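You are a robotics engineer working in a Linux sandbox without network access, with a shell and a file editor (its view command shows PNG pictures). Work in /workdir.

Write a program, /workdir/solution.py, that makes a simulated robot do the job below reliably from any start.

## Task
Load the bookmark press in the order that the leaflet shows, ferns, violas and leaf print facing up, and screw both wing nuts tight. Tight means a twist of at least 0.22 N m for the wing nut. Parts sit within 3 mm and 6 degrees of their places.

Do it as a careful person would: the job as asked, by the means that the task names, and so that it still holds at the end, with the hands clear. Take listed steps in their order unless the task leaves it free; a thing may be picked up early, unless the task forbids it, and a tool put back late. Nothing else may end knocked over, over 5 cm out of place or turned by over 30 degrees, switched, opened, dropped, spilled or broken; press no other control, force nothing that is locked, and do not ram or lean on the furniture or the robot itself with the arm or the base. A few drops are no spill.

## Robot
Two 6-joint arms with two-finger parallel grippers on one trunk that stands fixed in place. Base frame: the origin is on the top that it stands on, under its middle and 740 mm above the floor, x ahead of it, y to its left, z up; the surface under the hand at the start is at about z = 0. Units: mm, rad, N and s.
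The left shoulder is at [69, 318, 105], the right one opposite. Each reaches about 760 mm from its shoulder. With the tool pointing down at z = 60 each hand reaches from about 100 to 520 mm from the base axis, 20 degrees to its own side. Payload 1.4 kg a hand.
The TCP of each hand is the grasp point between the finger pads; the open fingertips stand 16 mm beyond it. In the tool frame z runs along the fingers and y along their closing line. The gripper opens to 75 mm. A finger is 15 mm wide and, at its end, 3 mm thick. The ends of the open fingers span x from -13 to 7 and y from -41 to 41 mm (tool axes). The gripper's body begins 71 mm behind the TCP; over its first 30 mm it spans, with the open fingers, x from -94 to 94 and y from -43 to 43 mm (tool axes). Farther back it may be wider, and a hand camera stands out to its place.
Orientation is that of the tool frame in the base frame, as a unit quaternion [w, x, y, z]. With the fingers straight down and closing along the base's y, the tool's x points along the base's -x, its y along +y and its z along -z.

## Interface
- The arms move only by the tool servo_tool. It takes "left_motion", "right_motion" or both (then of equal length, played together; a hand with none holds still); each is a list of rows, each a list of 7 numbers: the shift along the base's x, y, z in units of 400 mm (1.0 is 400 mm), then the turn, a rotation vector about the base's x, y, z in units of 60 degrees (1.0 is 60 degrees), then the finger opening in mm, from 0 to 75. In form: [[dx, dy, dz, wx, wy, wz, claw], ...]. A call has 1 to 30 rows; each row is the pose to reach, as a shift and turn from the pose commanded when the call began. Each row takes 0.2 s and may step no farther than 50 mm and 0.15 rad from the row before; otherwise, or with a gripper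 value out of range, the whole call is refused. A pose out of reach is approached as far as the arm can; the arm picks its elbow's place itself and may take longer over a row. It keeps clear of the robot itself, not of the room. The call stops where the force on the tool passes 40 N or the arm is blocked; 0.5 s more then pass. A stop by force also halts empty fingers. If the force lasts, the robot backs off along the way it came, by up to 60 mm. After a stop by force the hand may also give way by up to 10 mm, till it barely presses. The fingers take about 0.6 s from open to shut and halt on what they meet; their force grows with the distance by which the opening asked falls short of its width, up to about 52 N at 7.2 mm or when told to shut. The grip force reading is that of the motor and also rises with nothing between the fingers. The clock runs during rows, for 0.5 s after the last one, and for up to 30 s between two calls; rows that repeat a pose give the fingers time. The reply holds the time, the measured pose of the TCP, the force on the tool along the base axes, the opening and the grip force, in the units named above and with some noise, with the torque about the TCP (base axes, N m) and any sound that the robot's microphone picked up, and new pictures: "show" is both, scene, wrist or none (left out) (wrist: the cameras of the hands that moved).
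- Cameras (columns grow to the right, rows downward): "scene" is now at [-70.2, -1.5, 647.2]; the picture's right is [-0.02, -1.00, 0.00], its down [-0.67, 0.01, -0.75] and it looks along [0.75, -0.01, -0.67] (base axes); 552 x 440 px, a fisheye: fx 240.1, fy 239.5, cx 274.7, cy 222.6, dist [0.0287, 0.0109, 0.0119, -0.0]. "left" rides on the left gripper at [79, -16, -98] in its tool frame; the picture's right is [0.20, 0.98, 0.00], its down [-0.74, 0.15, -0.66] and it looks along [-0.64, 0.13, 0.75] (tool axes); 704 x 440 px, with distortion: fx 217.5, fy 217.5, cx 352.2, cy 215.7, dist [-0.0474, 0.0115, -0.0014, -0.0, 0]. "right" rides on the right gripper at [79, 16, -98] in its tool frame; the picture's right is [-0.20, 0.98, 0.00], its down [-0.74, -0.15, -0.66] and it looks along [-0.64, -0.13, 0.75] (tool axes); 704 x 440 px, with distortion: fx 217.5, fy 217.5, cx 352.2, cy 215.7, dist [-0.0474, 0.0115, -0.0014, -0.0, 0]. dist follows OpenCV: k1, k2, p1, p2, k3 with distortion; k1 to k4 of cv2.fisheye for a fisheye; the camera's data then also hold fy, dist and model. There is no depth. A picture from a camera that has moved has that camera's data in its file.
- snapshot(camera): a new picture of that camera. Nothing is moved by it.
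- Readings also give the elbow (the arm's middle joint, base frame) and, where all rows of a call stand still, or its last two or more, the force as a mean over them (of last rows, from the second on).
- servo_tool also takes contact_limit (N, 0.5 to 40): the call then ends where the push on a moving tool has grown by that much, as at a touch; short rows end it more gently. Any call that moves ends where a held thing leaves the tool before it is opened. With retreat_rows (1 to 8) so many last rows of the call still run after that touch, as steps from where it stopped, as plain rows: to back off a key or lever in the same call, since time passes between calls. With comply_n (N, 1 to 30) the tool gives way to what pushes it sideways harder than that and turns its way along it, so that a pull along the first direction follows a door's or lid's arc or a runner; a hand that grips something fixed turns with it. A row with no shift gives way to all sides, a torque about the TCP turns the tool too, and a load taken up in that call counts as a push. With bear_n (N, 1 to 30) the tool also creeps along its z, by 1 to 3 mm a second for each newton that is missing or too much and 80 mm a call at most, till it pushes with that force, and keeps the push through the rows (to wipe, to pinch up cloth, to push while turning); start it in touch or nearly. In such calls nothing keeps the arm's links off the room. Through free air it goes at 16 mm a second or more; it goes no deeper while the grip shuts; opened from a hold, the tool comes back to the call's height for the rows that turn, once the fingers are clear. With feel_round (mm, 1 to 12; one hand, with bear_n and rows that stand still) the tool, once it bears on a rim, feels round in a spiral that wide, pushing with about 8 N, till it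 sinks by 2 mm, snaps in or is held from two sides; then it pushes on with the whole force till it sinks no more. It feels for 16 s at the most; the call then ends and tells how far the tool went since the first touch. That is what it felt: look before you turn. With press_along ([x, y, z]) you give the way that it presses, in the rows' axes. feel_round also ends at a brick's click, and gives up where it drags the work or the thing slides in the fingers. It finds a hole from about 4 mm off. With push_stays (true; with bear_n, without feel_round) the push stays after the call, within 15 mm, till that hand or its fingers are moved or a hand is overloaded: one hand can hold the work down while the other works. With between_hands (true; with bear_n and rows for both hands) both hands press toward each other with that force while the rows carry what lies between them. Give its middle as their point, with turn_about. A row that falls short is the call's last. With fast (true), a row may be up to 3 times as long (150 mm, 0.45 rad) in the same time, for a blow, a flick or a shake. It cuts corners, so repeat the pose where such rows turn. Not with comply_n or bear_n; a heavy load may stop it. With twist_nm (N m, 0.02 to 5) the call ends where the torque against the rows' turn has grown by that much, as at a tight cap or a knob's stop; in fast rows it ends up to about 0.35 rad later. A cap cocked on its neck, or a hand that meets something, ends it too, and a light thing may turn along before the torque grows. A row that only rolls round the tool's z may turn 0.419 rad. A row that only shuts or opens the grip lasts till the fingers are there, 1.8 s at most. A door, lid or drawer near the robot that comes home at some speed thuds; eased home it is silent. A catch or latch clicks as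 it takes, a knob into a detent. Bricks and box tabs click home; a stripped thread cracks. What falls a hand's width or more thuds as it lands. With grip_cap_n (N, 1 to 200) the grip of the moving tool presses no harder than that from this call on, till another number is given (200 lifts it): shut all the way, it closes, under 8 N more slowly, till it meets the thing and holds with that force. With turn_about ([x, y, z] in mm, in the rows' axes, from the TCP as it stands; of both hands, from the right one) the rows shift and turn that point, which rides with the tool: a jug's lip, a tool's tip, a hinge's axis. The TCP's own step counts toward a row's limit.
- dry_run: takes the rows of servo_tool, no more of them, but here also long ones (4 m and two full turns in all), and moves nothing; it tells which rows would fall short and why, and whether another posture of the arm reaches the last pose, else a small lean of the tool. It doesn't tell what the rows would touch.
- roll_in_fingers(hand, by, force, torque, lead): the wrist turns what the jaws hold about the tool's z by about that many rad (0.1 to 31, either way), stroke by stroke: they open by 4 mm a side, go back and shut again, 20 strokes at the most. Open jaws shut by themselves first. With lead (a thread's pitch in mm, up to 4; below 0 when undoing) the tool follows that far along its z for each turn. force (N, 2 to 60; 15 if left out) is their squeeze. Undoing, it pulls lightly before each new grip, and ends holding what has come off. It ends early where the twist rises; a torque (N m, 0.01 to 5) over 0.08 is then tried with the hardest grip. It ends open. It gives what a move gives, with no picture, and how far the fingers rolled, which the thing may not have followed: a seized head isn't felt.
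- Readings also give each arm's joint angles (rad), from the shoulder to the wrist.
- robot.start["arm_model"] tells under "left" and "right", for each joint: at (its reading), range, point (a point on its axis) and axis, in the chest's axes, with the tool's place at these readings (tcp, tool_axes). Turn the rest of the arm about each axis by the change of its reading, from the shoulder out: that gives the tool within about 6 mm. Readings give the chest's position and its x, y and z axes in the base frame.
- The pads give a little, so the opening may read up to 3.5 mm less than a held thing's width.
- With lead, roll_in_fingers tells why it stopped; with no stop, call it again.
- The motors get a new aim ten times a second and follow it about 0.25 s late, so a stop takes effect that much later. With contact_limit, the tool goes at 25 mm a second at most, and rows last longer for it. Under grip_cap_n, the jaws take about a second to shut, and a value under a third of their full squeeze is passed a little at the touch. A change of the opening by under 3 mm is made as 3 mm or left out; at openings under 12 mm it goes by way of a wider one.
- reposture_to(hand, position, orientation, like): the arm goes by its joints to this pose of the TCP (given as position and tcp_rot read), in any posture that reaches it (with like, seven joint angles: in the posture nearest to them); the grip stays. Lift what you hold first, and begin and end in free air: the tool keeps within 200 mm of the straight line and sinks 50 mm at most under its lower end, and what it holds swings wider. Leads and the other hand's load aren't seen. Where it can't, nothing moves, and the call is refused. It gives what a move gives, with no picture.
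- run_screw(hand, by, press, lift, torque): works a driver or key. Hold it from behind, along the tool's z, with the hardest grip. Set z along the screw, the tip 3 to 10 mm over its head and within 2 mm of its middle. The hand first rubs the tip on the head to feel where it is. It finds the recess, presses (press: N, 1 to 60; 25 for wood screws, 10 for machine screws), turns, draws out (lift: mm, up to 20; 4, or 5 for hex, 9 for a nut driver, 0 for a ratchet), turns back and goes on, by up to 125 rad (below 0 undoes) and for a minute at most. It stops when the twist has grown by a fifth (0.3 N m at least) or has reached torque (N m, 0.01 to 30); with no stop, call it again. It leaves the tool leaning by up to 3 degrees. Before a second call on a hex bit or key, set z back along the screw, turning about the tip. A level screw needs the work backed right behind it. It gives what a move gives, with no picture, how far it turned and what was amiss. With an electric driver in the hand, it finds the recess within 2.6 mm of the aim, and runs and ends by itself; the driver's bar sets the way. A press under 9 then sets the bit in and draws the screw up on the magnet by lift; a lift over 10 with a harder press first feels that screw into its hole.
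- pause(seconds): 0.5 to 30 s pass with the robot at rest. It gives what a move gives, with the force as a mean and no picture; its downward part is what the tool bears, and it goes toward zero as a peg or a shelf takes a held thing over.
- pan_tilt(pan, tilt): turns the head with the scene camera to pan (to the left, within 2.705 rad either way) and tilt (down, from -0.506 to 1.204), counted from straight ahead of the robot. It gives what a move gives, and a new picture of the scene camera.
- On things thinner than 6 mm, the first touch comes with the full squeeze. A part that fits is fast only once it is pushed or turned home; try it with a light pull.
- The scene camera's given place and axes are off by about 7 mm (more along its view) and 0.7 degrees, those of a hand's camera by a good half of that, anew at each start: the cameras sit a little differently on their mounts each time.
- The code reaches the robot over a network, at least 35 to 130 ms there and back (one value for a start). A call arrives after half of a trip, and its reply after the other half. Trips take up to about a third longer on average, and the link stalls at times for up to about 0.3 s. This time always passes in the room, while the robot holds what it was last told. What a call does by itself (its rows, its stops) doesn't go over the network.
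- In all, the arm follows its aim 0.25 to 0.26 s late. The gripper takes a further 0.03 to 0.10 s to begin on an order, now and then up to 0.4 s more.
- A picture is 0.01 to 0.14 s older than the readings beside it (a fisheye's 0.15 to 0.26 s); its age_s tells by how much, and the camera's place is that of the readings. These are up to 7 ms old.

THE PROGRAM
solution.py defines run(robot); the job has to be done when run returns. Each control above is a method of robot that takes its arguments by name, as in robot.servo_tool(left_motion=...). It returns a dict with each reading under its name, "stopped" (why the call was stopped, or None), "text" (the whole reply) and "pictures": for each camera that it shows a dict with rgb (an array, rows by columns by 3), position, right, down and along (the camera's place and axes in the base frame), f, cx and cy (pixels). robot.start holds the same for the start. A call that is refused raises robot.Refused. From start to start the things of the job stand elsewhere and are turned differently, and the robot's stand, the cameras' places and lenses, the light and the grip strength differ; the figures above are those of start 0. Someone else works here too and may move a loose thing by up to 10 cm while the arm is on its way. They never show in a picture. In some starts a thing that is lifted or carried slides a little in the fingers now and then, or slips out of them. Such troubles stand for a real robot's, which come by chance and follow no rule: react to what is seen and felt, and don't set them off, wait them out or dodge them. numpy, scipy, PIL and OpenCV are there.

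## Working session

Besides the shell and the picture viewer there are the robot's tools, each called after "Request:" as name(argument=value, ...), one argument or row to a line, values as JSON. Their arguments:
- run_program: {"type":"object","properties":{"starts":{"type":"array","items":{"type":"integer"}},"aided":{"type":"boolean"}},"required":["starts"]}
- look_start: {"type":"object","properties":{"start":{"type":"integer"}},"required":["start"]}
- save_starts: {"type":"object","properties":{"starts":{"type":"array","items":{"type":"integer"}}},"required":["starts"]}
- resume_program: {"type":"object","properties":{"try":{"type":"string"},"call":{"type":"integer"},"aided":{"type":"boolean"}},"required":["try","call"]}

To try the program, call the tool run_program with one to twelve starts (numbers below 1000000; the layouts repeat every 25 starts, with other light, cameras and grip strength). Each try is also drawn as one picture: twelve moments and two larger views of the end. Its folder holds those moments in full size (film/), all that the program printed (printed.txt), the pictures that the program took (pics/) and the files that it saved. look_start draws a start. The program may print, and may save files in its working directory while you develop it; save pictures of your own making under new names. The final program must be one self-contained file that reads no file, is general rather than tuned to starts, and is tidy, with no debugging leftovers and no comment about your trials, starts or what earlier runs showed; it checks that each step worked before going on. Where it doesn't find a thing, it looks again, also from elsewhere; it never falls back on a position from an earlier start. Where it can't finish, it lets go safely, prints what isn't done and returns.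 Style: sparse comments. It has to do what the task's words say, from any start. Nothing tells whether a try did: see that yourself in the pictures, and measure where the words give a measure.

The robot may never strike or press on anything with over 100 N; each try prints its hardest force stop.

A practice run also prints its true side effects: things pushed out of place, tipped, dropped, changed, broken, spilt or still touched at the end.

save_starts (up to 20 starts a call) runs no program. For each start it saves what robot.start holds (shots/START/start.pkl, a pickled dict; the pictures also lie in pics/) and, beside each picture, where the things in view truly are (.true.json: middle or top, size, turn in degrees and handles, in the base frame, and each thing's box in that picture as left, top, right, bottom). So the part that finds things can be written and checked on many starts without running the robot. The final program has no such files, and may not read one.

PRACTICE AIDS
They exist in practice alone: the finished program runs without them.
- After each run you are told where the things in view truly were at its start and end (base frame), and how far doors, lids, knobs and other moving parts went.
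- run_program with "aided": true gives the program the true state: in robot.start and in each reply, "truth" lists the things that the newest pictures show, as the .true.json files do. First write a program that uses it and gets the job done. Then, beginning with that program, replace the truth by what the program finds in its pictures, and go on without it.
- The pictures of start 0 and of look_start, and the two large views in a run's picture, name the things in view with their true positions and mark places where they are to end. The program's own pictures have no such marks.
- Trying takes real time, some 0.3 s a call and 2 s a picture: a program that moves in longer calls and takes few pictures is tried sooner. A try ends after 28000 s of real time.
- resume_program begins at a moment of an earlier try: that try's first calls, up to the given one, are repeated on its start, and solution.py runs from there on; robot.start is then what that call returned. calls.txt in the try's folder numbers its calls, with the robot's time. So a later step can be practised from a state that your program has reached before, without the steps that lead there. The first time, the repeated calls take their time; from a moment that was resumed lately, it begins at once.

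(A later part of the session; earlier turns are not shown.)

Request:
run_program(
  starts=[216,220,218,223,224],
  aided=true,
)

```text
start 216: the program ran to its end; ended at 1352 s after 927 calls; force stops 0; side effects: none; picture: runs/051_start216/film.png
truly, at the start (base frame, mm): bookmark press base middle [328.0, 387.0, 29.0], turned -27.0 degrees; fern blotter middle [543.0, 476.0, 18.0], turned -42.0 degrees; corrugated spacer middle [216.0, 115.0, 18.0], turned -30.0 degrees; viola blotter middle [490.0, 417.0, 18.0], turned -42.0 degrees; corrugated spacer middle [597.0, 535.0, 18.0], turned -42.0 degrees; press top board middle [237.0, -26.0, 18.0], turned 158.0 degrees; wide washer middle [442.0, 262.0, 19.0], turned -147.0 degrees; wide washer middle [405.0, 239.0, 19.0], turned -147.0 degrees; wing nut middle [437.0, 134.0, 9.0], turned 25.0 degrees; wing nut middle [482.0, 230.0, 9.0], turned -93.0 degrees; yard pilea middle [235.0, -440.0, 98.0], turned 153.0 degrees; leaflet middle [593.0, 46.0, 133.0], turned -141.0 degrees; press board rest middle [196.0, 80.0, 8.0], turned -120.0 degrees; blotter rest middle [543.0, 476.0, 8.0], turned -132.0 degrees
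truly, at the end (base frame, mm): bookmark press base middle [330.0, 388.0, 29.0], turned -29.0 degrees; fern blotter middle [329.0, 388.0, 20.0], turned -29.0 degrees; corrugated spacer middle [330.0, 387.0, 24.0], turned -29.0 degrees; viola blotter middle [330.0, 388.0, 28.0], turned -29.0 degrees; corrugated spacer middle [330.0, 388.0, 32.0], turned -29.0 degrees; press top board middle [329.0, 388.0, 40.0], turned 151.0 degrees; wide washer middle [402.0, 347.0, 47.0], turned -131.0 degrees; wing nut middle [258.0, 428.0, 58.0], turned -173.0 degrees; wing nut middle [401.0, 348.0, 58.0], turned 161.0 degrees; wing nut board middle [424.0, 251.0, 10.0], turned -147.0 degrees; yard pilea middle [235.0, -440.0, 98.0], turned 153.0 degrees; blotter rest middle [544.0, 476.0, 8.0], turned -132.0 degrees; press board rest middle [196.0, 80.0, 8.0], turned -120.0 degrees; leaflet middle [593.0, 46.0, 133.0], turned -141.0 degrees
#42 search spacer
#159 TROUBLE the left arm was stopped: stopped in row 7 (left hand): the held thing left the tool; the commanded pose is now the measured one run/_logged_run/glide/pick_up/fetch
#160 search viola
#325 search nut
#607 stroke True 18 gap 2.40 F 29.60 12 21 20 21 25 27 29 32 37 32 40 40
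#637 search nut
#924 stroke True 18 gap 2.40 F 31.20 13 16 15 25 24 22 28 25 42 32 33 37 38
The press is loaded and both wing nuts are tight.
cpu 106 MB 665

start 220: the program ran to its end; ended at 1306 s after 900 calls; force stops 0; side effects: none; picture: runs/051_start220/film.png
truly, at the start (base frame, mm): bookmark press base middle [345.0, 225.0, 29.0], turned -143.0 degrees; fern blotter middle [532.0, 395.0, 18.0], turned -27.0 degrees; corrugated spacer middle [251.0, 69.0, 18.0], turned -57.0 degrees; viola blotter middle [495.0, 324.0, 18.0], turned -27.0 degrees; corrugated spacer middle [569.0, 466.0, 18.0], turned -27.0 degrees; press top board middle [166.0, 80.0, 22.0], turned -62.0 degrees; wide washer middle [411.0, 166.0, 19.0], turned -136.0 degrees; wide washer middle [379.0, 135.0, 19.0], turned -136.0 degrees; wing nut middle [400.0, 56.0, 9.0], turned 159.0 degrees; wing nut middle [231.0, 239.0, 9.0], turned -103.0 degrees; wing nut board middle [395.0, 151.0, 10.0], turned -136.0 degrees; blotter rest middle [532.0, 395.0, 8.0], turned -117.0 degrees; press board rest middle [218.0, 47.0, 8.0], turned -147.0 degrees; yard pilea middle [199.0, -475.0, 98.0], turned 153.0 degrees; leaflet middle [640.0, 36.0, 133.0], turned -134.0 degrees
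truly, at the end (base frame, mm): bookmark press base middle [356.0, 225.0, 29.0], turned -145.0 degrees; fern blotter middle [356.0, 224.0, 20.0], turned 35.0 degrees; corrugated spacer middle [356.0, 224.0, 24.0], turned 35.0 degrees; viola blotter middle [356.0, 225.0, 28.0], turned 35.0 degrees; corrugated spacer middle [356.0, 225.0, 32.0], turned 36.0 degrees; press top board middle [356.0, 225.0, 40.0], turned 35.0 degrees; wide washer middle [289.0, 177.0, 47.0], turned 104.0 degrees; wide washer middle [423.0, 272.0, 47.0], turned -17.0 degrees; wing nut middle [423.0, 273.0, 58.0], turned 152.0 degrees; wing nut middle [289.0, 178.0, 58.0], turned -47.0 degrees; wing nut board middle [395.0, 151.0, 10.0], turned -136.0 degrees; press board rest middle [218.0, 47.0, 8.0], turned -147.0 degrees; yard pilea middle [199.0, -475.0, 98.0], turned 153.0 degrees; leaflet middle [640.0, 36.0, 133.0], turned -134.0 degrees; blotter rest middle [532.0, 395.0, 8.0], turned -117.0 degrees
#44 search spacer
#289 search nut
#570 stroke True 18 gap 2.30 F 30.80 15 19 27 16 26 27 33 28 29 32 34 40 42
#595 search nut
#626 TROUBLE the nut is not on its stud watch_nut/run_down/screw/attempt/run
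#634 search nut
#897 stroke True 18 gap 2.60 F 30.20 17 25 22 26 28 30 35 41
The press is loaded and both wing nuts are tight.
cpu 101 MB 651

start 218: the program ran to its end; ended at 1657 s after 1070 calls; force stops 0; side effects: none; picture: runs/051_start218/film.png
truly, at the start (base frame, mm): bookmark press base middle [265.0, 332.0, 29.0], turned -72.0 degrees; fern blotter middle [617.0, 387.0, 18.0], turned -40.0 degrees; corrugated spacer middle [281.0, 138.0, 18.0], turned -52.0 degrees; viola blotter middle [565.0, 325.0, 18.0], turned -40.0 degrees; corrugated spacer middle [668.0, 448.0, 18.0], turned -40.0 degrees; press top board middle [214.0, -30.0, 6.0], turned 132.0 degrees; wide washer middle [458.0, 239.0, 19.0], turned -122.0 degrees; wide washer middle [434.0, 202.0, 19.0], turned -122.0 degrees; wing nut middle [379.0, 409.0, 9.0], turned -121.0 degrees; wing nut middle [563.0, 208.0, 9.0], turned 176.0 degrees; yard pilea middle [235.0, -440.0, 98.0], turned 153.0 degrees; leaflet middle [581.0, -26.0, 133.0], turned -145.0 degrees; press board rest middle [249.0, 113.0, 8.0], turned -142.0 degrees
truly, at the end (base frame, mm): bookmark press base middle [263.0, 328.0, 29.0], turned -74.0 degrees; fern blotter middle [263.0, 328.0, 20.0], turned -74.0 degrees; corrugated spacer middle [263.0, 328.0, 24.0], turned 106.0 degrees; viola blotter middle [262.0, 328.0, 28.0], turned 106.0 degrees; corrugated spacer middle [262.0, 327.0, 32.0], turned -74.0 degrees; press top board middle [262.0, 327.0, 40.0], turned 106.0 degrees; wide washer middle [284.0, 249.0, 47.0], turned 81.0 degrees; wide washer middle [240.0, 407.0, 47.0], turned 0.0 degrees; wing nut middle [240.0, 407.0, 58.0], turned 177.0 degrees; wing nut middle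 [285.0, 249.0, 58.0], turned 52.0 degrees; yard pilea middle [235.0, -440.0, 98.0], turned 153.0 degrees; press board rest middle [249.0, 113.0, 8.0], turned -142.0 degrees; wing nut board middle [446.0, 221.0, 10.0], turned -122.0 degrees; blotter rest middle [617.0, 387.0, 8.0], turned -130.0 degrees; leaflet middle [581.0, -26.0, 133.0], turned -145.0 degrees
#40 search spacer
#239 drag spacer True
#378 search nut
#411 TROUBLE the nut is not on its stud watch_nut/run_down/screw/attempt/run
#421 search nut
#770 stroke True 18 gap 2.40 F 30.90 12 13 8 11 12 13 14 18 18 21 33 27 25 32 49
#795 search nut
#1067 stroke True 18 gap 2.40 F 29.30 16 28 31 35 30 37 46
The press is loaded and both wing nuts are tight.
cpu 152 MB 751

start 223: the program ran to its end; ended at 2156 s after 1278 calls; force stops 0; side effects: none; picture: runs/051_start223/film.png
truly, at the start (base frame, mm): bookmark press base middle [297.0, 297.0, 29.0], turned 142.0 degrees; fern blotter middle [548.0, 479.0, 18.0], turned -50.0 degrees; corrugated spacer middle [197.0, 183.0, 18.0], turned -31.0 degrees; viola blotter middle [487.0, 427.0, 18.0], turned -50.0 degrees; corrugated spacer middle [610.0, 530.0, 18.0], turned -50.0 degrees; press top board middle [156.0, 115.0, 22.0], turned -31.0 degrees; wide washer middle [457.0, 240.0, 19.0], turned -136.0 degrees; wide washer middle [425.0, 210.0, 19.0], turned -136.0 degrees; wing nut middle [373.0, 387.0, 9.0], turned -101.0 degrees; wing nut middle [491.0, 186.0, 9.0], turned 62.0 degrees; yard pilea middle [235.0, -440.0, 98.0], turned 153.0 degrees; leaflet middle [581.0, -10.0, 133.0], turned -124.0 degrees; press board rest middle [177.0, 149.0, 8.0], turned -121.0 degrees; blotter rest middle [548.0, 479.0, 8.0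], turned -140.0 degrees; wing nut board middle [441.0, 225.0, 10.0], turned -136.0 degrees
truly, at the end (base frame, mm): bookmark press base middle [311.0, 291.0, 29.0], turned 143.0 degrees; fern blotter middle [311.0, 291.0, 20.0], turned 143.0 degrees; corrugated spacer middle [311.0, 292.0, 24.0], turned -37.0 degrees; viola blotter middle [310.0, 291.0, 28.0], turned -37.0 degrees; corrugated spacer middle [312.0, 290.0, 32.0], turned 143.0 degrees; press top board middle [312.0, 291.0, 40.0], turned -37.0 degrees; wide washer middle [377.0, 242.0, 47.0], turned -46.0 degrees; wide washer middle [246.0, 341.0, 47.0], turned -92.0 degrees; wing nut middle [377.0, 242.0, 58.0], turned -31.0 degrees; wing nut middle [246.0, 341.0, 58.0], turned -2.0 degrees; wing nut board middle [441.0, 225.0, 10.0], turned -136.0 degrees; yard pilea middle [235.0, -440.0, 98.0], turned 153.0 degrees; press board rest middle [177.0, 149.0, 8.0], turned -121.0 degrees; leaflet middle [581.0, -10.0, 133.0], turned -124.0 degrees; blotter rest middle [548.0, 479.0, 8.0], turned -140.0 degrees
#39 search spacer
#147 drag spacer True
#151 drag spacer True
#156 drag spacer True
#162 drag spacer True
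#168 drag spacer True
#174 drag spacer True
#180 drag spacer True
#186 drag spacer True
#193 drag spacer True
#193 TROUBLE the spacer cannot be taken fetch/thread_on/lay/attempt/run
#193 search spacer
#342 drag spacer True
#350 drag spacer True
#358 drag spacer True
#364 drag spacer True
#368 drag spacer True
#374 drag spacer True
#380 drag spacer True
#384 drag spacer True
#388 drag spacer True
#388 TROUBLE the spacer cannot be taken fetch/thread_on/lay/attempt/run
#388 search spacer
#402 drag spacer True
#408 drag spacer True
#413 drag spacer True
#417 drag spacer True
#421 drag spacer True
#427 search spacer
#433 drag spacer True
#437 drag spacer True
#448 drag spacer True
#484 TROUBLE the left arm was stopped: stopped in row 4 (left hand): the held thing left the tool; the commanded pose is now the measured one run/_logged_run/drive/travel/view_press
#485 search top
#583 TROUBLE the left arm was stopped: stopped in row 6 (left hand): the held thing left the tool; the commanded pose is now the measured one run/_logged_run/drive/travel/set_down
#584 search nut
#616 search nut
#894 stroke True 18 gap 2.50 F 28.50 15 19 22 20 26 25 36 37
#904 TROUBLE the left arm was stopped: stopped in row 7 (left hand): the held thing left the tool; the commanded pose is now the measured one run/_logged_run/glide/pick_up/fetch
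#905 search nut
#933 search nut
#969 search nut
#1275 stroke True 18 gap 2.50 F 29.30 19 24 27 31 30 30 42 36
The press is loaded and both wing nuts are tight.
cpu 281 MB 999

start 224: the program ran to its end; ended at 1488 s after 998 calls; force stops 0; side effects: none; picture: runs/051_start224/film.png
truly, at the start (base frame, mm): bookmark press base middle [342.0, 211.0, 29.0], turned -131.0 degrees; fern blotter middle [588.0, 350.0, 18.0], turned -69.0 degrees; corrugated spacer middle [279.0, 50.0, 18.0], turned -52.0 degrees; viola blotter middle [513.0, 322.0, 18.0], turned -69.0 degrees; corrugated spacer middle [663.0, 379.0, 18.0], turned -69.0 degrees; press top board middle [278.0, 285.0, 6.0], turned -138.0 degrees; wide washer middle [415.0, 182.0, 19.0], turned -135.0 degrees; wide washer middle [384.0, 151.0, 19.0], turned -135.0 degrees; wing nut middle [459.0, 138.0, 9.0], turned 78.0 degrees; wing nut middle [425.0, 63.0, 9.0], turned -162.0 degrees; wing nut board middle [400.0, 166.0, 10.0], turned -135.0 degrees; yard pilea middle [199.0, -475.0, 98.0], turned 153.0 degrees; blotter rest middle [588.0, 350.0, 8.0], turned -159.0 degrees; press board rest middle [248.0, 25.0, 8.0], turned -142.0 degrees; leaflet middle [563.0, -29.0, 133.0], turned -142.0 degrees
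truly, at the end (base frame, mm): bookmark press base middle [339.0, 217.0, 29.0], turned -129.0 degrees; press top board middle [340.0, 218.0, 40.0], turned -129.0 degrees; wide washer middle [287.0, 154.0, 47.0], turned -155.0 degrees; wing nut middle [287.0, 154.0, 58.0], turned -49.0 degrees; wing nut board middle [399.0, 166.0, 10.0], turned -135.0 degrees; press board rest middle [248.0, 25.0, 8.0], turned -142.0 degrees; yard pilea middle [199.0, -475.0, 98.0], turned 153.0 degrees; leaflet middle [563.0, -29.0, 133.0], turned -142.0 degrees; blotter rest middle [588.0, 350.0, 8.0], turned -159.0 degrees
#67 search spacer
#219 drag spacer True
#349 search nut
#617 stroke True 18 gap 2.40 F 29.00 18 24 20 28 33 32 33 35 38
#643 search nut
#673 TROUBLE the nut is not on its stud watch_nut/run_down/screw/attempt/run
#681 search nut
#714 search nut
#995 stroke True 18 gap 2.40 F 30.20 15 15 21 21 25 23 27 24 26 42
The press is loaded and both wing nuts are tight.
cpu 148 MB 726
```

```bash
cd /workdir && awk -F'[# ]' '$2>=590 && $2<=665' runs/051_start220/trace.txt | cut -c1-200; echo; awk -F'[# ]' '$2>=380 && $2<=420' runs/051_start218/trace.txt | cut -c1-200; echo;  awk -F'[# ]' '$2>=645 && $2<=680' runs/051_start224/trace.txt | cut -c1-200; grep -c "not on its stud" runs/04[0-5]*/trace.txt | grep -v ":0"
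```

```text
#595 search nut
#602 found nut [344.7 315.2 8.9]
#602 set down nut [1.4 0.1 57.3] [0.1 2.2 -4.4]
#602 pick nut 38.60 left 2.76 [344.7 315.2 8.9] 1.43 -> [286.2 172.0 57.4] 0.35
#604   see nut True 0.68/1.00/1.3  0.74
#609   creep 0.66 -0.17
#612   held 0.65 [-0.7 -1.6 -1.3 -0.8 1.1 -0.3] 38.90 [-1.9 0.7 -2.1]
#612 picked True 38.90
#614   held 0.64 [0.1 -0.3 -0.4 0.3 0.4 -0.1] 38.90 [0.1 0.1 -0.5]
#614   see base True 0.71/1.00/3.7  
#618   creep 0.25 3.12
#620   held 0.62 [-0.0 -0.3 -0.4 -0.1 0.5 -0.1] 38.90 [1.3 0.2 4.0]
#620 threaded [-82.2 -0.5 55.0 -0.7 0.4 110.1]
#626   see base True 0.73/0.59/2.1  
#626   nut False 55.00 0.00 0.73/0.59/2.1 [1.0 0.7 -0.4] T0/0/-146 T48/0/151
#626 TROUBLE the nut is not on its stud watch_nut/run_down/screw/attempt/run
#630   see base True 0.72/0.93/1.0  
#630   nut False 55.00 0.00 0.72/0.93/1.0 [0.2 0.1 -0.4] T0/0/-146 T48/0/151
#632   see base True 0.73/0.82/0.9  
#632   nut False 55.00 0.00 0.73/0.82/0.9 [0.2 0.1 -0.3] T0/0/-146 T48/0/151
#634   see base True 0.74/0.69/3.1  
#634   nut False 55.00 0.00 0.74/0.69/3.1 [0.1 0.2 -0.3] T0/0/-146 T48/0/151
#634 search nut
#642 found nut [254.1 259.7 8.9]
#642 pick nut 38.60 left 3.23 [254.1 259.7 8.9] 0.49 -> [285.4 173.6 57.9] 0.09
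#644   see nut True 0.58/1.00/1.1  0.67
#649   creep 0.40 -0.11
#652   held 0.54 [0.0 -0.6 -1.0 0.7 0.2 -0.4] 38.90 [0.5 -0.6 -0.6]
#652 picked True 38.90
#654   held 0.65 [-0.0 -0.7 -0.9 -0.6 0.6 0.1] 38.90 [0.0 -0.4 -0.5]
#654   see base True 0.73/0.99/1.5  
#659   creep 0.39 1.98
#661   held 0.60 [-0.1 -0.8 -1.2 -0.2 -0.0 0.4] 38.90 [0.5 -0.5 2.8]
#661 threaded [-81.3 -0.0 53.7 -0.2 -0.1 110.5]

#386 found nut [404.4 328.7 9.0]
#386 set down nut [-0.1 0.3 57.3] [1.4 1.9 -2.0]
#386 pick nut 38.60 left 2.80 [404.4 328.7 9.0] 0.31 -> [242.4 407.5 58.1] 0.21
#389   see nut True 0.67/1.00/0.6  0.70
#394   creep 0.18 0.67
#397   held 0.65 [-0.4 0.8 -1.4 0.2 -0.0 -0.3] 38.70 [-1.5 -0.3 -1.6]
#397 picked True 38.70
#399   held 0.70 [-0.3 0.9 -1.2 0.2 0.1 0.1] 38.70 [0.7 -0.7 0.3]
#399   see base True 0.64/0.51/1.0  
#403   creep 0.36 3.20
#405   held 0.57 [0.0 -0.2 -0.4 -1.6 -0.3 -0.6] 38.70 [1.3 -0.3 3.9]
#405 threaded [81.5 0.0 55.2 -1.4 0.9 -88.1]
#411   see base True 0.73/0.43/0.8  
#411   nut False 55.23 0.00 0.73/0.43/0.8 [-0.9 -1.0 -0.2] T0/0/-72
#411 TROUBLE the nut is not on its stud watch_nut/run_down/screw/attempt/run
#415   see base False none  
#417   see base True 0.61/0.58/2.1  
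#417   nut False 55.23 0.00 none [-0.5 -0.9 -0.1] T0/0/-72
#419   see base True 0.74/1.00/1.7  
#419   nut False 55.23 0.00 0.74/1.00/1.7 [-0.3 -1.3 -0.0] T0/0/-72

#649 found nut [290.6 269.6 8.7]
#649 set down nut [0.3 -0.1 57.3] [1.6 2.7 -4.3]
#649 pick nut 38.60 left 3.55 [290.6 269.6 8.7] 0.32 -> [291.9 156.9 58.1] 0.13
#651   see nut True 0.68/1.00/0.7  0.73
#656   creep 0.17 0.55
#659   held 0.68 [0.9 -0.8 -0.4 0.2 -0.4 0.4] 38.70 [-0.2 -0.1 -0.8]
#659 picked True 38.70
#661   held 0.57 [-0.1 -0.2 -0.4 0.3 0.3 -0.0] 38.70 [-0.7 1.3 -1.5]
#661   see base True 0.57/0.74/1.2  
#665   creep 0.15 3.51
#667   held 0.59 [0.2 -0.5 -0.7 0.2 -0.2 -0.2] 38.70 [-0.3 -0.3 3.9]
#667 threaded [-82.0 -1.0 55.7 0.3 0.3 89.9]
#673   see base True 0.73/1.00/0.7  
#673   nut False 55.66 0.00 0.73/1.00/0.7 [0.2 0.4 0.0] T0/0/-132 T48/0/127
#673 TROUBLE the nut is not on its stud watch_nut/run_down/screw/attempt/run
#677   see base True 0.73/0.90/1.3  
#677   nut False 55.66 0.00 0.73/0.90/1.3 [0.2 0.4 -0.1] T0/0/-132 T48/0/127
#679   see base True 0.73/0.96/1.4  
#679   nut False 55.66 0.00 0.73/0.96/1.4 [0.2 0.2 -0.2] T0/0/-132 T48/0/127
runs/043_start114/trace.txt:3
runs/044_start122/trace.txt:2
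```

```bash
cd /workdir && cat dev/lib.py dev/rd.py dev/v2.py; cat src/e_hand.py
```

```text
import glob,pickle,sys,time,json
exec(compile(''.join(open(f).read() for f in sorted(glob.glob('/workdir/src/*.py'))),'/workdir/dev/all.py','exec'))
open('/workdir/dev/all.py','w').write(''.join(open(f).read() for f in sorted(glob.glob('/workdir/src/*.py'))))
np.set_printoptions(precision=2,suppress=True,linewidth=170)
D6=np.array([1,1,1,57.3,57.3,57.3])
def load(run):
    fs=sorted(glob.glob(f'/workdir/runs/{run}/log*.part'),key=lambda f:(len(f),f)) or [f'/workdir/runs/{run}/log.pkl']
    return pickle.loads(b''.join(open(f,'rb').read() for f in fs))
def picture(log,i,c=None):
    p=log[i][2]['pictures'];p=p[c] if c else list(p.values())[0];return dict(p,rgb=cv2.imdecode(p['rgb'],1))
def wrist(log,notes,i):
    _,camera,tool,gap,name=[v for v in notes['views'] if v[0]==i][0]
    v=View(picture(log,i),camera);v.tool=tool;v.truth=log[i][2].get('truth');v.call=i;v.name=name
    for hull in gripper_hulls(gap): v.hide(tool,hull)
    return v
class Fake:
    def __init__(s,log): s.start=log[0][2]
def cal(n):
    d=pickle.load(open(f'/workdir/dev/cal{n}.pkl','rb'));vs=[]
    for x in d['views']:
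        v=View(x['lens'],x['camera']);v.tool=x['tool'];v.open=(x['open']>.5).astype(np.uint8);vs.append(v)
    return d['truth'],d['things'],vs
def zoom(v,T,size,px=300,lines=(),gain=None):
    "virtual pinhole camera aimed at T's origin, covering size mm"
    c=v.camera[:3,3];z=unit(T[:3,3]-c);d=norm(T[:3,3]-c);x=unit(np.cross(z,Z)) if abs(z[2])<.99 else X;y=np.cross(z,x)
    g=(np.arange(px)-px/2+.5)*size/px;P=T[:3,3]+g[None,:,None]*x+g[:,None,None]*y
    w=v.project(np.eye(4),P.reshape(-1,3)).reshape(px,px,2).astype(np.float32)
    im=cv2.remap(v.rgb(0),w,None,cv2.INTER_CUBIC);im=(im*(gain or 235/np.percentile(im,99.5))).clip(0,255).astype(np.uint8)[...,::-1].copy()
    for L in lines:
        p=apply(T,L)-c;uv=np.c_[p@x,p@y]/(p@z)[:,None]*d*px/size+px/2-.5
        if len(L)>30:
            for q in uv: cv2.circle(im,tuple(q.round().astype(int)),1,(0,255,0),-1)
        else: cv2.polylines(im,[(uv*16).astype(np.int32)],False,(0,255,0),1,cv2.LINE_AA,4)
    return im
def sheet(ims,cols,out='/workdir/a.png'):
    ims=list(ims)
    while len(ims)%cols: ims.append(ims[0]*0)
    cv2.imwrite(out,np.vstack([np.hstack(ims[i:i+cols]) for i in range(0,len(ims),cols)]))
def seen(v,T): return sample(v.open,v.project(T,np.zeros((1,3))))[0]>.99 and (inv(v.camera)@T)[2,3]>20
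def wire(lo,hi):
    c=box_corners(lo,hi);return [c[[0,1,3,2,0,4,5,7,6,4]],c[[1,5]],c[[3,7]],c[[2,6]]]
def rectify(v,T,half,px,gain=None):
    g=(np.arange(px)-px/2+.5)*2*half/px;P=np.stack([*np.meshgrid(g,-g),np.zeros((px,px))],-1)
    im=cv2.remap(v.rgb(0),v.project(T,P.reshape(-1,3)).reshape(px,px,2).astype(np.float32),None,cv2.INTER_CUBIC)
    return (im*(gain or 235/np.percentile(im,99.5))).clip(0,255).astype(np.uint8)[...,::-1].copy()
def revive(run):
    log,notes=load(run);r=Fake(log);r.start=dict(r.start,pictures={c:picture(log,0,c) for c in r.start['pictures']});J=Press(r)
    for h,(e,m) in zip(J.hands,notes['hands']):
        h.errors,h.mount=e,m;h.calibrated=bool(abs(e).max()>1e-3);h.read([x[2] for x in log if 'left_position' in x[2]][-1]);h.aim=h.q.copy()
    for kind,T,present,top in notes['things']:
        t=Thing(kind,T,standing(1,1))
        if kind not in ('leaflet','rest'): J.admit(t)
        if present:
            t.top=top
            if kind=='base': t.boxes=press_boxes(top,{})
            J.add(t)
    return J,log,notes
from replay import *
log,notes=load(sys.argv[1])
for i in range(int(sys.argv[2]),min(len(log),int(sys.argv[3])+1)):
    n,a,r=log[i]
    if n=='servo_tool' and 'text' in r:
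        h='left' if 'left_motion' in a else 'right'
        print(i,len(a[h+'_motion']),r[h+'_position'],r[h+'_ft_force'],r[h+'_wrist_torque'][2],r[h+'_finger_gap'],r[h+'_grasp_force'],(r['stopped'] or '')[:70],*[f"{t['name'][-4:]}{t['centre']}{t['yaw']}/{t['tilt']}" for t in r.get('truth') or [] if any(k in t['name'] for k in sys.argv[4:]) and 'board' not in t['name'][-5:] and np.hypot(*np.subtract(t['centre'],r[h+'_position'])[:2])<110])
    else: print(i,n)
"run calls...: wrist pictures near these calls"
from lib import *
log,notes=load(sys.argv[1]);ims=[]
for c in map(int,sys.argv[2:]):
    c=min((v[0] for v in notes['views']),key=lambda k:abs(k-c));im=picture(log,c)['rgb'][...,::-1]
    im=cv2.resize((im*(240/np.percentile(im,99))).clip(0,255).astype(np.uint8)[:,60:-60],(438,330));cv2.putText(im,str(c),(5,20),0,.7,(0,0,255),2);ims.append(im)
    print(c,*[f"{t['name'][:5]}{[round(x) for x in t['centre']]}/{t['tilt']}" for t in log[c][2]['truth'] if any(k in t['name'] for k in ('base','blotter','spacer','top')) and 'rest' not in t['name']])
sheet(ims,3)
# ---------------------------------------------------------------- hands

def gripper_balls(gap):
    """Balls (x, y, z, radius) that cover the gripper."""
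    balls = [(x, y, -87, 16) for x in (-78, -44, -8) for y in (-30, 0, 30)]
    balls += [(x, y, -72, 12) for x in (-56, -5) for y in (-50, 50)]
    balls += [(-44, 0, z, 38) for z in (-115, -150)] + [(x, 0, -116, 18) for x in (20, 55)]
    for side in (1, -1):
        balls += [(-86, side * (gap / 2 + y), -55, 6) for y in (5, 17)]
        for z, back, thick in ((TIP - 1, -6, 2), (10, -9, 3), (4, -14, 4), (-4, -20, 5.5), (-13, -27, 7.3),
                               (-25, -36, 12), (-40, -62, 19), (-62, -91, 24)):
            r = thick / 2
            balls += [(x, side * (gap / 2 + r), z, r) for x in np.linspace(6.7 - r, back + r, 3 + (z < -50))]
    return np.array(balls, float)


class Hand:
    def __init__(self, robot, name):
        start, model = robot.start, robot.start['arm_model'][name]
        self.robot, self.name = robot, name
        self.foot = np.r_[model['point'][0][:2], 0] + start['chest position']
        self.mirrored = model['axis'][0][2] < 0
        self.errors, self.berth = np.zeros(len(ERROR_SPREAD)), 0.
        self.q, self.slack, self.calibrated = None, 0., False
        self.held = self.hold = self.grasp = None
        self.read(start)
        self.aim, self.opening, self.home = self.q.copy(), 75., self.tool()[:3, 3]
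        self.mount = inv(forward(self.q, self.foot)[0]) @ View(start['pictures'][name]).camera

    def read(self, reply):
        q = np.array(reply[self.name + '_joint angles'])[[0, 1, 3, 4, 5, 6]]
        if self.mirrored:
            q = q * [-1, 1, 1, 1, -1, -1] + [0, 0, 0, 0, np.pi, 0]
        q = inverse(pose(reply[self.name + '_position'], forward(q, self.foot)[0][:3, :3]), self.foot)
        if self.q is not None:
            self.slack = np.clip(self.slack - (q[0] - self.q[0]) / PLAY, -1, 1)
        self.q, self.reply = q, reply
        self.gap = reply[self.name + '_finger_gap']
        self.force = np.array(reply.get(self.name + '_mean force', reply[self.name + '_ft_force']))
        self.torque = np.array(reply[self.name + '_wrist_torque'])

    def tool(self):
        return true_tool(self.q, self.slack, self.foot, self.errors)

    def aimed(self):
        return true_tool(self.aim, 0, self.foot, self.errors)

    def joints(self, T):
        return joints_for(T, self.foot, self.errors)

    def reaches(self, T, room=.03):
        return joint_room(self.joints(T)) > room

    def balls(self, q, gap, loaded=False):
        """Centres and radii of balls that cover what the hand holds, the gripper and, last, the arm's links."""
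        local = np.vstack([gripper_balls(gap), np.r_[self.mount[:3, 3] - 3 * Z, 21]])
        if loaded and self.held:
            load = self.held.balls()
            local = np.vstack([np.c_[apply(self.grasp, load[:, :3]), load[:, 3]], local])
        shoulder, elbow, cuff, wrist = np.moveaxis(forward(q, self.foot)[1], -2, 0)
        knuckle = elbow - rot(q[..., :1] * Z) @ rot(q[..., 1:3].sum(-1)[..., None] * Y) @ (60 * X)
        motor = wrist - rot(q[..., :1] * Z) @ rot(q[..., 1:4].sum(-1)[..., None] * Y) @ (70 * X)
        limbs = [shoulder + t * (elbow - shoulder) for t in (.25, .5, .75, 1)]
        limbs += [knuckle + t * (cuff - knuckle) for t in (0, .25, .5, .75, 1)] + [motor, wrist]
        centres = apply(true_tool(q, 0, self.foot, self.errors), local[:, :3])
        return np.concatenate([centres, np.stack(limbs, -2)], -2), np.r_[local[:, 3], [42.] * 10, 50.]

    def run(self, path, opening=None, rest=1, may_stop=False, **options):
        """Plays joint targets as rows; returns whether they all ran."""
        self.opening = self.opening if opening is None else float(np.clip(opening, 0, 75))
        path = list(path) + [path[-1]] * rest
        while path:
            begin, poses = forward(self.aim, self.foot)[0], forward(np.array(path[:30]), self.foot)[0]
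            turns = log6(pose(axes=poses[:, :3, :3] @ begin[:3, :3].T))[:, 3:]
            count = max(1, int(np.argmax(np.r_[norm(turns) > 3, True])))
            rows = np.c_[(poses[:, :3, 3] - begin[:3, 3]) / 400, turns / (60 * DEG), [self.opening] * len(poses)]
            try:
                reply = self.robot.servo_tool(**{self.name + '_motion': rows[:count].tolist()}, **options)
            except self.robot.Refused as refusal:
                raise Trouble(f'a move was refused: {refusal}')
            self.read(reply)
            if 'out of reach' in reply['text']:
                self.berth = min(self.berth + 5 * ('would meet' in reply['text']), 15)
                self.settle()
                raise Trouble(f'the {self.name} arm fell short')
            if reply['stopped']:
                self.aim = self.q.copy()
                if may_stop:
                    return False
                raise Trouble(f"the {self.name} arm was stopped: {reply['stopped']}")
            self.aim, path = path[count - 1], path[count:]
        return True

    def settle(self):
        """Makes the pose that the arm has got to the commanded one, from which all rows count."""
        position, orientation, like = (self.reply[self.name + key] for key in ('_position', '_tcp_rot', '_joint angles'))
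        self.aim = self.q.copy()
        with suppress(self.robot.Refused):
            self.read(self.robot.reposture_to(hand=self.name, position=position, orientation=orientation, like=like))

    def paced(self, path, step, swing=.13):
        """Resamples a dense joint path into rows that slow down toward the end."""
        poses = forward(path, self.foot)[0]
        moves = log6(inv(poses[:-1]) @ poses[1:])
        done = np.r_[0, np.cumsum(np.maximum(norm(moves[:, :3]) / step, norm(moves[:, 3:]) / swing) + 1e-9)]
        count = int(done[-1] * 1.05) + 2
        shares = np.minimum(np.arange(count, 0, -1) / 2.5, 1)
        marks = np.cumsum(shares) / shares.sum() * done[-1]
        return np.stack([np.interp(marks, done, column) for column in path.T], 1)

    def straight(self, *targets):
        stops = [self.aimed(), *targets]
        lines = [between(a, b, np.linspace(0, 1, 12)) for a, b in zip(stops, stops[1:])]
        return self.joints(np.concatenate(lines))

    def glide(self, *targets, step=20., **options):
        path = self.straight(*targets)
        if joint_room(path).min() < min(-.005, joint_room(self.aim) - .005):
            raise Trouble('a pose is out of reach')
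        return self.run(self.paced(path, step), **options)

    def creep(self, target, heights, points=((0, 25, TIP), (0, -25, TIP)), tolerance=.6, early=0):
        """Sinks through these heights over the target, steering these points of the tool onto it.

        The joints stick, and their error stays steady only while they keep moving one way.
        """
        points, steer, wanted = np.array(points, float), np.zeros(4), apply(target, points)
        middle = wanted.mean(0)
        arms = np.cross(Z, wanted - middle)
        self.glide(shift(z=heights[0] + 5) @ target, shift(z=heights[0]) @ target, step=8., rest=0)
        for done, height in enumerate(heights):
            off = wanted + height * Z - apply(self.tool(), points)
            miss = norm(off[:, :2]).max()
            if done == len(heights) - 1 or (done >= early > 0 and miss < tolerance):
                return miss
            step = np.r_[off.mean(0), (arms * off).sum() / ((arms ** 2).sum() + 1)]
            step[[0, 1, 3]] *= miss > tolerance / 2
            steer = np.clip(steer + step * (.7 if done < 2 else .45), (-5, -5, -3.5, -.03), (5, 5, 6, .03))
            aim = pose(middle + steer[:3] + heights[done + 1] * Z) @ turn(Z, steer[3]) @ pose(-middle) @ target
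            self.run([self.joints(aim)], rest=0)

    def nudge(self, move, step=4., **options):
        """A short straight move from the present aim, which keeps what steering has gained."""
        return self.glide(pose(move) @ self.aimed(), step=step, **options)

    def raised(self, T, height):
        """The pose above T, leaning outward and drawn in as far as the arm needs."""
        out = unit((T[:3, 3] - self.foot) * [1, 1, 0])
        choices = np.array([pose(T[:3, 3] + height * Z - 1.2 * lean * out, rot(np.cross(out, Z) * lean * DEG) @ T[:3, :3])
                            for lean in (0, 2, 4, 7, 10, 14)])
        return choices[np.argmax(self.reaches(choices))]

    def pressing(self, T, force):
        """Joint targets at which the soft joints hold the tool at T while it pushes straight down with this force."""
        q = self.joints(T)
        heights = forward(q[..., None, :] + 1e-4 * np.vstack([np.zeros(6), np.eye(6)]), self.foot)[0][..., 2, 3]
        return q - force * (heights[..., 1:] - heights[..., :1]) / 1e-4 / STIFFNESS

    def grip(self, opening, **options):
        return self.run([self.aim], opening, **options)

    def look(self):
        view = View(self.robot.snapshot(camera=self.name)['pictures'][self.name], self.tool() @ self.mount)
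        view.hand, view.q, view.slack, view.gap = self, self.q, self.slack, self.gap
        self.place_view(view)
        self.mask_view(view)
        self.last_view = view
        return view

    def place_view(self, view):
        view.tool = true_tool(view.q, view.slack, self.foot, self.errors)
        view.camera = view.tool @ self.mount @ exp6(self.errors[20:])

    def mask_view(self, view):
        view.open[3:-3, 3:-3] = 1
        for hull in gripper_hulls(view.gap):
            view.hide(view.tool, hull)

    def camera_slopes(self, views):
        """How each view's camera moves with the arm's errors."""
        q, slack = np.array([view.q for view in views]), np.array([view.slack for view in views])
        cameras = [true_tool(q, slack, self.foot, errors) @ self.mount @ exp6(errors[20:])
                   for errors in self.errors + np.vstack([0 * ERROR_SPREAD, np.diag(ERROR_SPREAD) / 100])]
        return np.moveaxis(log6(inv(cameras[0]) @ np.array(cameras[1:])), 0, -1) / (ERROR_SPREAD / 100)

    def find_fingers(self, views):
        """Measures where the camera sits relative to the fingers."""
        spread, found = [4, 4, 4, .15 * DEG, .15 * DEG, .15 * DEG], []
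        for view in views:
            view.open[3:-3, 3:-3] = 1
            fit = locate(view, finger_edges(view.gap), view.tool, spread)
            found.append((fit.score, inv(fit.pose) @ view.camera))
        good = [T[:3, 3] for score, T in found if score > .8 * max(f[0] for f in found)]
        self.mount = pose(np.median(good, 0), self.mount[:3, :3])
        for view in views:
            self.place_view(view)
            self.mask_view(view)
```

```bash
cd /workdir/dev && python3 rd.py 051_start220 615 630 nut; python3 rd.py 051_start220 656 667 nut; python3 rd.py 051_start224 663 674 nut; cd ..; for r in runs/04[0-5]* runs/051*; do grep -A3 -E "threaded \[-?8[0-9]\.[0-9] -?[0-9.]+ 5[2-7]" $r/trace.txt 2>/dev/null| grep -E "threaded|  nut" | tr '\n' ' ' | grep -oE "threaded \[[^]]*\] #[0-9]+ +nut [A-Za-z]+ [0-9.]+" | sed "s|^|${r#runs/} |"; done | awk '{print $1,$3,$4,$5,$6,$7,$11,$12}' | sort -k4 -n | tail -50
```

```text
615 12 [281.0, 174.8, 92.4] [0.1, 0.6, 0.5] -0.01 38.9 14.7   nut[282.0, 177.0, 80.0]-36.0/0
616 1 [280.3, 174.7, 88.3] [0.6, 1.4, 0.5] 0.0 38.9 15.6   nut[281.0, 177.0, 76.0]-36.0/0
617 1 [279.4, 175.0, 86.1] [-0.1, 0.6, -0.4] -0.06 38.9 15.3   nut[280.0, 178.0, 74.0]-36.0/0
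618 1 [279.5, 174.4, 85.8] [0.7, 0.6, 0.6] 0.04 38.9 15.0   nut[280.0, 177.0, 74.0]-36.0/0
619 7 [279.0, 174.0, 80.2] [1.3, 0.2, 4.0] -0.03 38.9 15.1   nut[280.0, 177.0, 68.0]-36.0/0
620 snapshot
621 25 [283.4, 184.0, 79.5] [-1.2, 1.7, 2.5] 0.04 38.9 14.8   nut[283.0, 187.0, 68.0]153.0/1
622 3 [284.6, 183.4, 79.4] [-0.4, -0.1, 3.7] -0.01 38.9 14.6   nut[284.0, 187.0, 68.0]145.0/2
623 2 [286.6, 179.7, 79.0] [0.3, -0.3, 1.2] 0.02 57.7 0.1   nut[250.0, 264.0, 10.0]-138.0/0
624 24 [282.0, 175.4, 78.9] [1.1, -0.5, -0.5] -0.06 57.7 0.0   nut[250.0, 264.0, 10.0]-138.0/0
625 3 [281.4, 175.0, 79.5] [0.7, -1.3, -0.8] -0.03 57.7 0.1   nut[250.0, 264.0, 10.0]-138.0/0
626 snapshot
627 2 [281.6, 175.2, 79.5] [0.6, -0.3, 0.5] -0.02 73.7 0.1   nut[250.0, 264.0, 10.0]-138.0/0
628 8 [281.9, 176.4, 128.1] [-0.7, -0.1, 0.0] 0.01 73.7 0.1   nut[250.0, 264.0, 10.0]-138.0/0
629 11 [313.5, 248.3, 140.3] [0.6, 0.3, 0.4] 0.03 73.7 0.1   nut[418.0, 270.0, 58.0]151.0/0  nut[250.0, 264.0, 10.0]-138.0/0
630 snapshot
656 1 [279.4, 176.3, 87.6] [0.8, -1.1, -0.7] -0.02 38.9 14.7   nut[280.0, 179.0, 75.0]-36.0/1
657 1 [279.8, 175.1, 87.6] [0.2, -0.3, 0.5] 0.0 38.9 15.0   nut[281.0, 178.0, 75.0]-36.0/0
658 1 [279.8, 175.3, 86.6] [-0.1, 1.3, 0.4] -0.01 38.9 15.1   nut[281.0, 178.0, 74.0]-36.0/0
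659 1 [279.2, 175.9, 84.8] [1.2, 0.6, 0.1] 0.02 38.9 15.8   nut[280.0, 178.0, 72.0]-36.0/0
660 6 [279.3, 175.5, 79.7] [0.5, -0.5, 2.8] 0.0 38.9 15.1   nut[281.0, 178.0, 66.0]-36.0/0
661 snapshot
662 25 [282.6, 177.0, 78.6] [-3.2, 0.7, 1.9] 0.08 38.9 15.6   nut[281.0, 179.0, 65.0]153.0/0
663 3 [283.2, 177.0, 78.8] [-2.9, -0.1, 2.7] 0.08 38.9 15.9   nut[281.0, 179.0, 65.0]145.0/0
664 2 [283.8, 176.4, 78.2] [0.3, -1.0, 0.5] 0.01 57.7 0.1   nut[281.0, 179.0, 65.0]145.0/0
665 24 [281.4, 176.1, 77.4] [-0.8, -1.0, 0.3] -0.03 57.7 0.0   nut[281.0, 179.0, 65.0]145.0/0
666 3 [282.5, 175.9, 78.3] [0.9, -1.2, 0.6] 0.03 57.7 0.2   nut[281.0, 179.0, 65.0]145.0/0
667 snapshot
663 1 [276.4, 157.9, 86.7] [0.5, -0.1, -0.1] -0.02 38.7 15.8   nut[277.0, 160.0, 74.0]-42.0/0
664 1 [277.1, 157.7, 86.6] [0.4, 0.7, 0.5] 0.01 38.7 15.3   nut[278.0, 160.0, 74.0]-42.0/0
665 1 [277.3, 157.4, 85.7] [1.8, 0.3, -0.3] -0.03 38.7 15.8   nut[278.0, 159.0, 73.0]-42.0/0
666 7 [277.9, 156.3, 80.6] [-0.3, -0.3, 3.9] 0.03 38.7 15.9   nut[279.0, 158.0, 68.0]-42.0/1
667 snapshot
668 25 [279.9, 164.1, 80.3] [-1.4, -0.5, 3.9] 0.06 38.7 15.6   nut[279.0, 168.0, 68.0]147.0/1
669 3 [280.4, 163.4, 80.4] [2.4, -0.4, 4.4] -0.02 38.7 15.8   nut[280.0, 167.0, 68.0]139.0/1
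670 2 [280.7, 162.3, 77.8] [-0.5, 0.4, 0.3] 0.03 57.9 0.1   nut[254.0, 262.0, 7.0]-41.0/118
671 24 [280.0, 158.4, 78.1] [1.9, -0.7, 0.9] -0.02 57.9 0.1   nut[255.0, 263.0, 7.0]-42.0/123
672 3 [279.6, 157.4, 79.4] [1.0, -1.4, -0.2] -0.03 57.9 0.0   nut[255.0, 263.0, 7.0]-42.0/123
673 snapshot
674 2 [279.3, 157.8, 79.1] [0.2, -1.2, -0.2] -0.04 73.7 0.1   nut[255.0, 263.0, 7.0]-42.0/123
051_start218 [83.1 -0.4 53.0 -0.8 -0.0 True 52.99
044_start124 [-81.8 -0.0 53.2 -0.5 3.2 True 52.77
043_start105 [-82.0 -0.1 53.7 -0.0 2.1 True 53.30
051_start220 [-81.3 -0.0 53.7 -0.2 -0.1 True 53.93
044_start122 [-82.3 -0.6 53.8 -4.1 0.5 True 53.36
043_start111 [81.8 0.8 53.9 -0.1 -0.7 True 53.45
045_start117 [82.9 -0.8 53.9 0.9 0.2 True 52.95
044_start117 [-82.6 -0.5 54.0 0.9 0.6 True 53.59
044_start117 [82.6 -0.4 54.0 -0.6 0.3 True 52.75
044_start119 [-81.7 -1.1 54.0 -0.9 0.7 True 53.06
044_start122 [82.0 -1.7 54.0 1.7 -2.3 True 52.89
043_start108 [81.9 -0.2 54.1 1.8 0.5 True 53.65
045_start121 [-81.8 0.6 54.1 -0.5 -0.5 True 53.63
043_start105 [81.8 -0.4 54.2 -0.3 1.9 True 53.74
051_start224 [-82.2 -0.2 54.2 -0.4 0.5 True 53.77
043_start113 [82.2 -0.5 54.3 0.8 2.3 True 53.56
044_start107 [81.8 -1.0 54.3 -1.2 1.6 True 53.80
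051_start223 [-82.1 0.2 54.3 0.6 0.8 True 53.63
051_start216 [-82.5 -0.6 54.5 0.5 -0.3 True 53.83
043_start112 [-82.1 -0.4 54.6 0.7 2.4 True 53.82
044_start119 [82.5 -0.1 54.6 -0.7 0.7 True 53.79
051_start216 [81.8 0.2 54.6 -1.6 1.1 True 53.90
051_start223 [83.2 -1.6 54.6 -0.4 0.2 True 54.06
043_start115 [83.0 -0.1 54.7 -0.4 -0.1 True 54.22
044_start124 [83.6 0.1 54.7 -1.0 0.3 True 54.07
043_start114 [82.5 -0.6 54.8 -1.1 0.7 False 54.15
044_start123 [-85.7 -0.1 54.8 -0.0 1.5 True 54.33
045_start104 [-82.3 -0.7 54.8 1.1 2.2 True 54.37
043_start111 [-81.4 -0.7 54.9 -1.4 1.2 True 54.49
044_start114 [-81.9 -0.8 55.0 -1.6 0.2 True 54.06
044_start123 [82.9 -0.9 55.0 1.1 -1.9 True 54.22
045_start117 [-83.0 0.1 55.0 1.7 0.2 True 53.22
045_start122 [-81.9 0.5 55.0 0.4 0.3 True 53.63
051_start220 [-82.2 -0.5 55.0 -0.7 0.4 False 55.00
043_start109 [-82.7 -0.1 55.1 -1.0 3.2 True 54.70
043_start112 [82.7 0.5 55.2 0.2 0.3 True 53.79
043_start113 [-82.4 -0.8 55.2 -0.5 0.1 True 54.80
045_start121 [83.0 0.7 55.2 2.5 -0.8 True 53.98
051_start218 [81.5 0.0 55.2 -1.4 0.9 False 55.23
043_start115 [-82.5 -0.3 55.3 0.9 0.3 True 54.55
045_start104 [81.4 -1.6 55.3 -0.9 1.2 True 54.23
045_start122 [81.0 -0.4 55.3 0.5 0.4 True 53.69
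051_start220 [83.3 -0.3 55.6 -1.1 -0.6 True 54.41
051_start224 [82.8 -0.1 55.6 0.2 0.2 True 54.72
043_start108 [-82.6 -0.4 55.7 -0.1 0.8 True 55.11
051_start224 [-82.0 -1.0 55.7 0.3 0.3 False 55.66
043_start109 [82.3 0.1 55.9 0.3 0.1 True 54.50
044_start114 [82.4 -0.1 55.9 -0.7 0.3 True 55.07
051_start218 [-81.8 0.3 56.1 -1.3 -0.6 True 54.55
044_start107 [-82.2 -0.1 56.4 -0.4 -0.9 True 54.48
```

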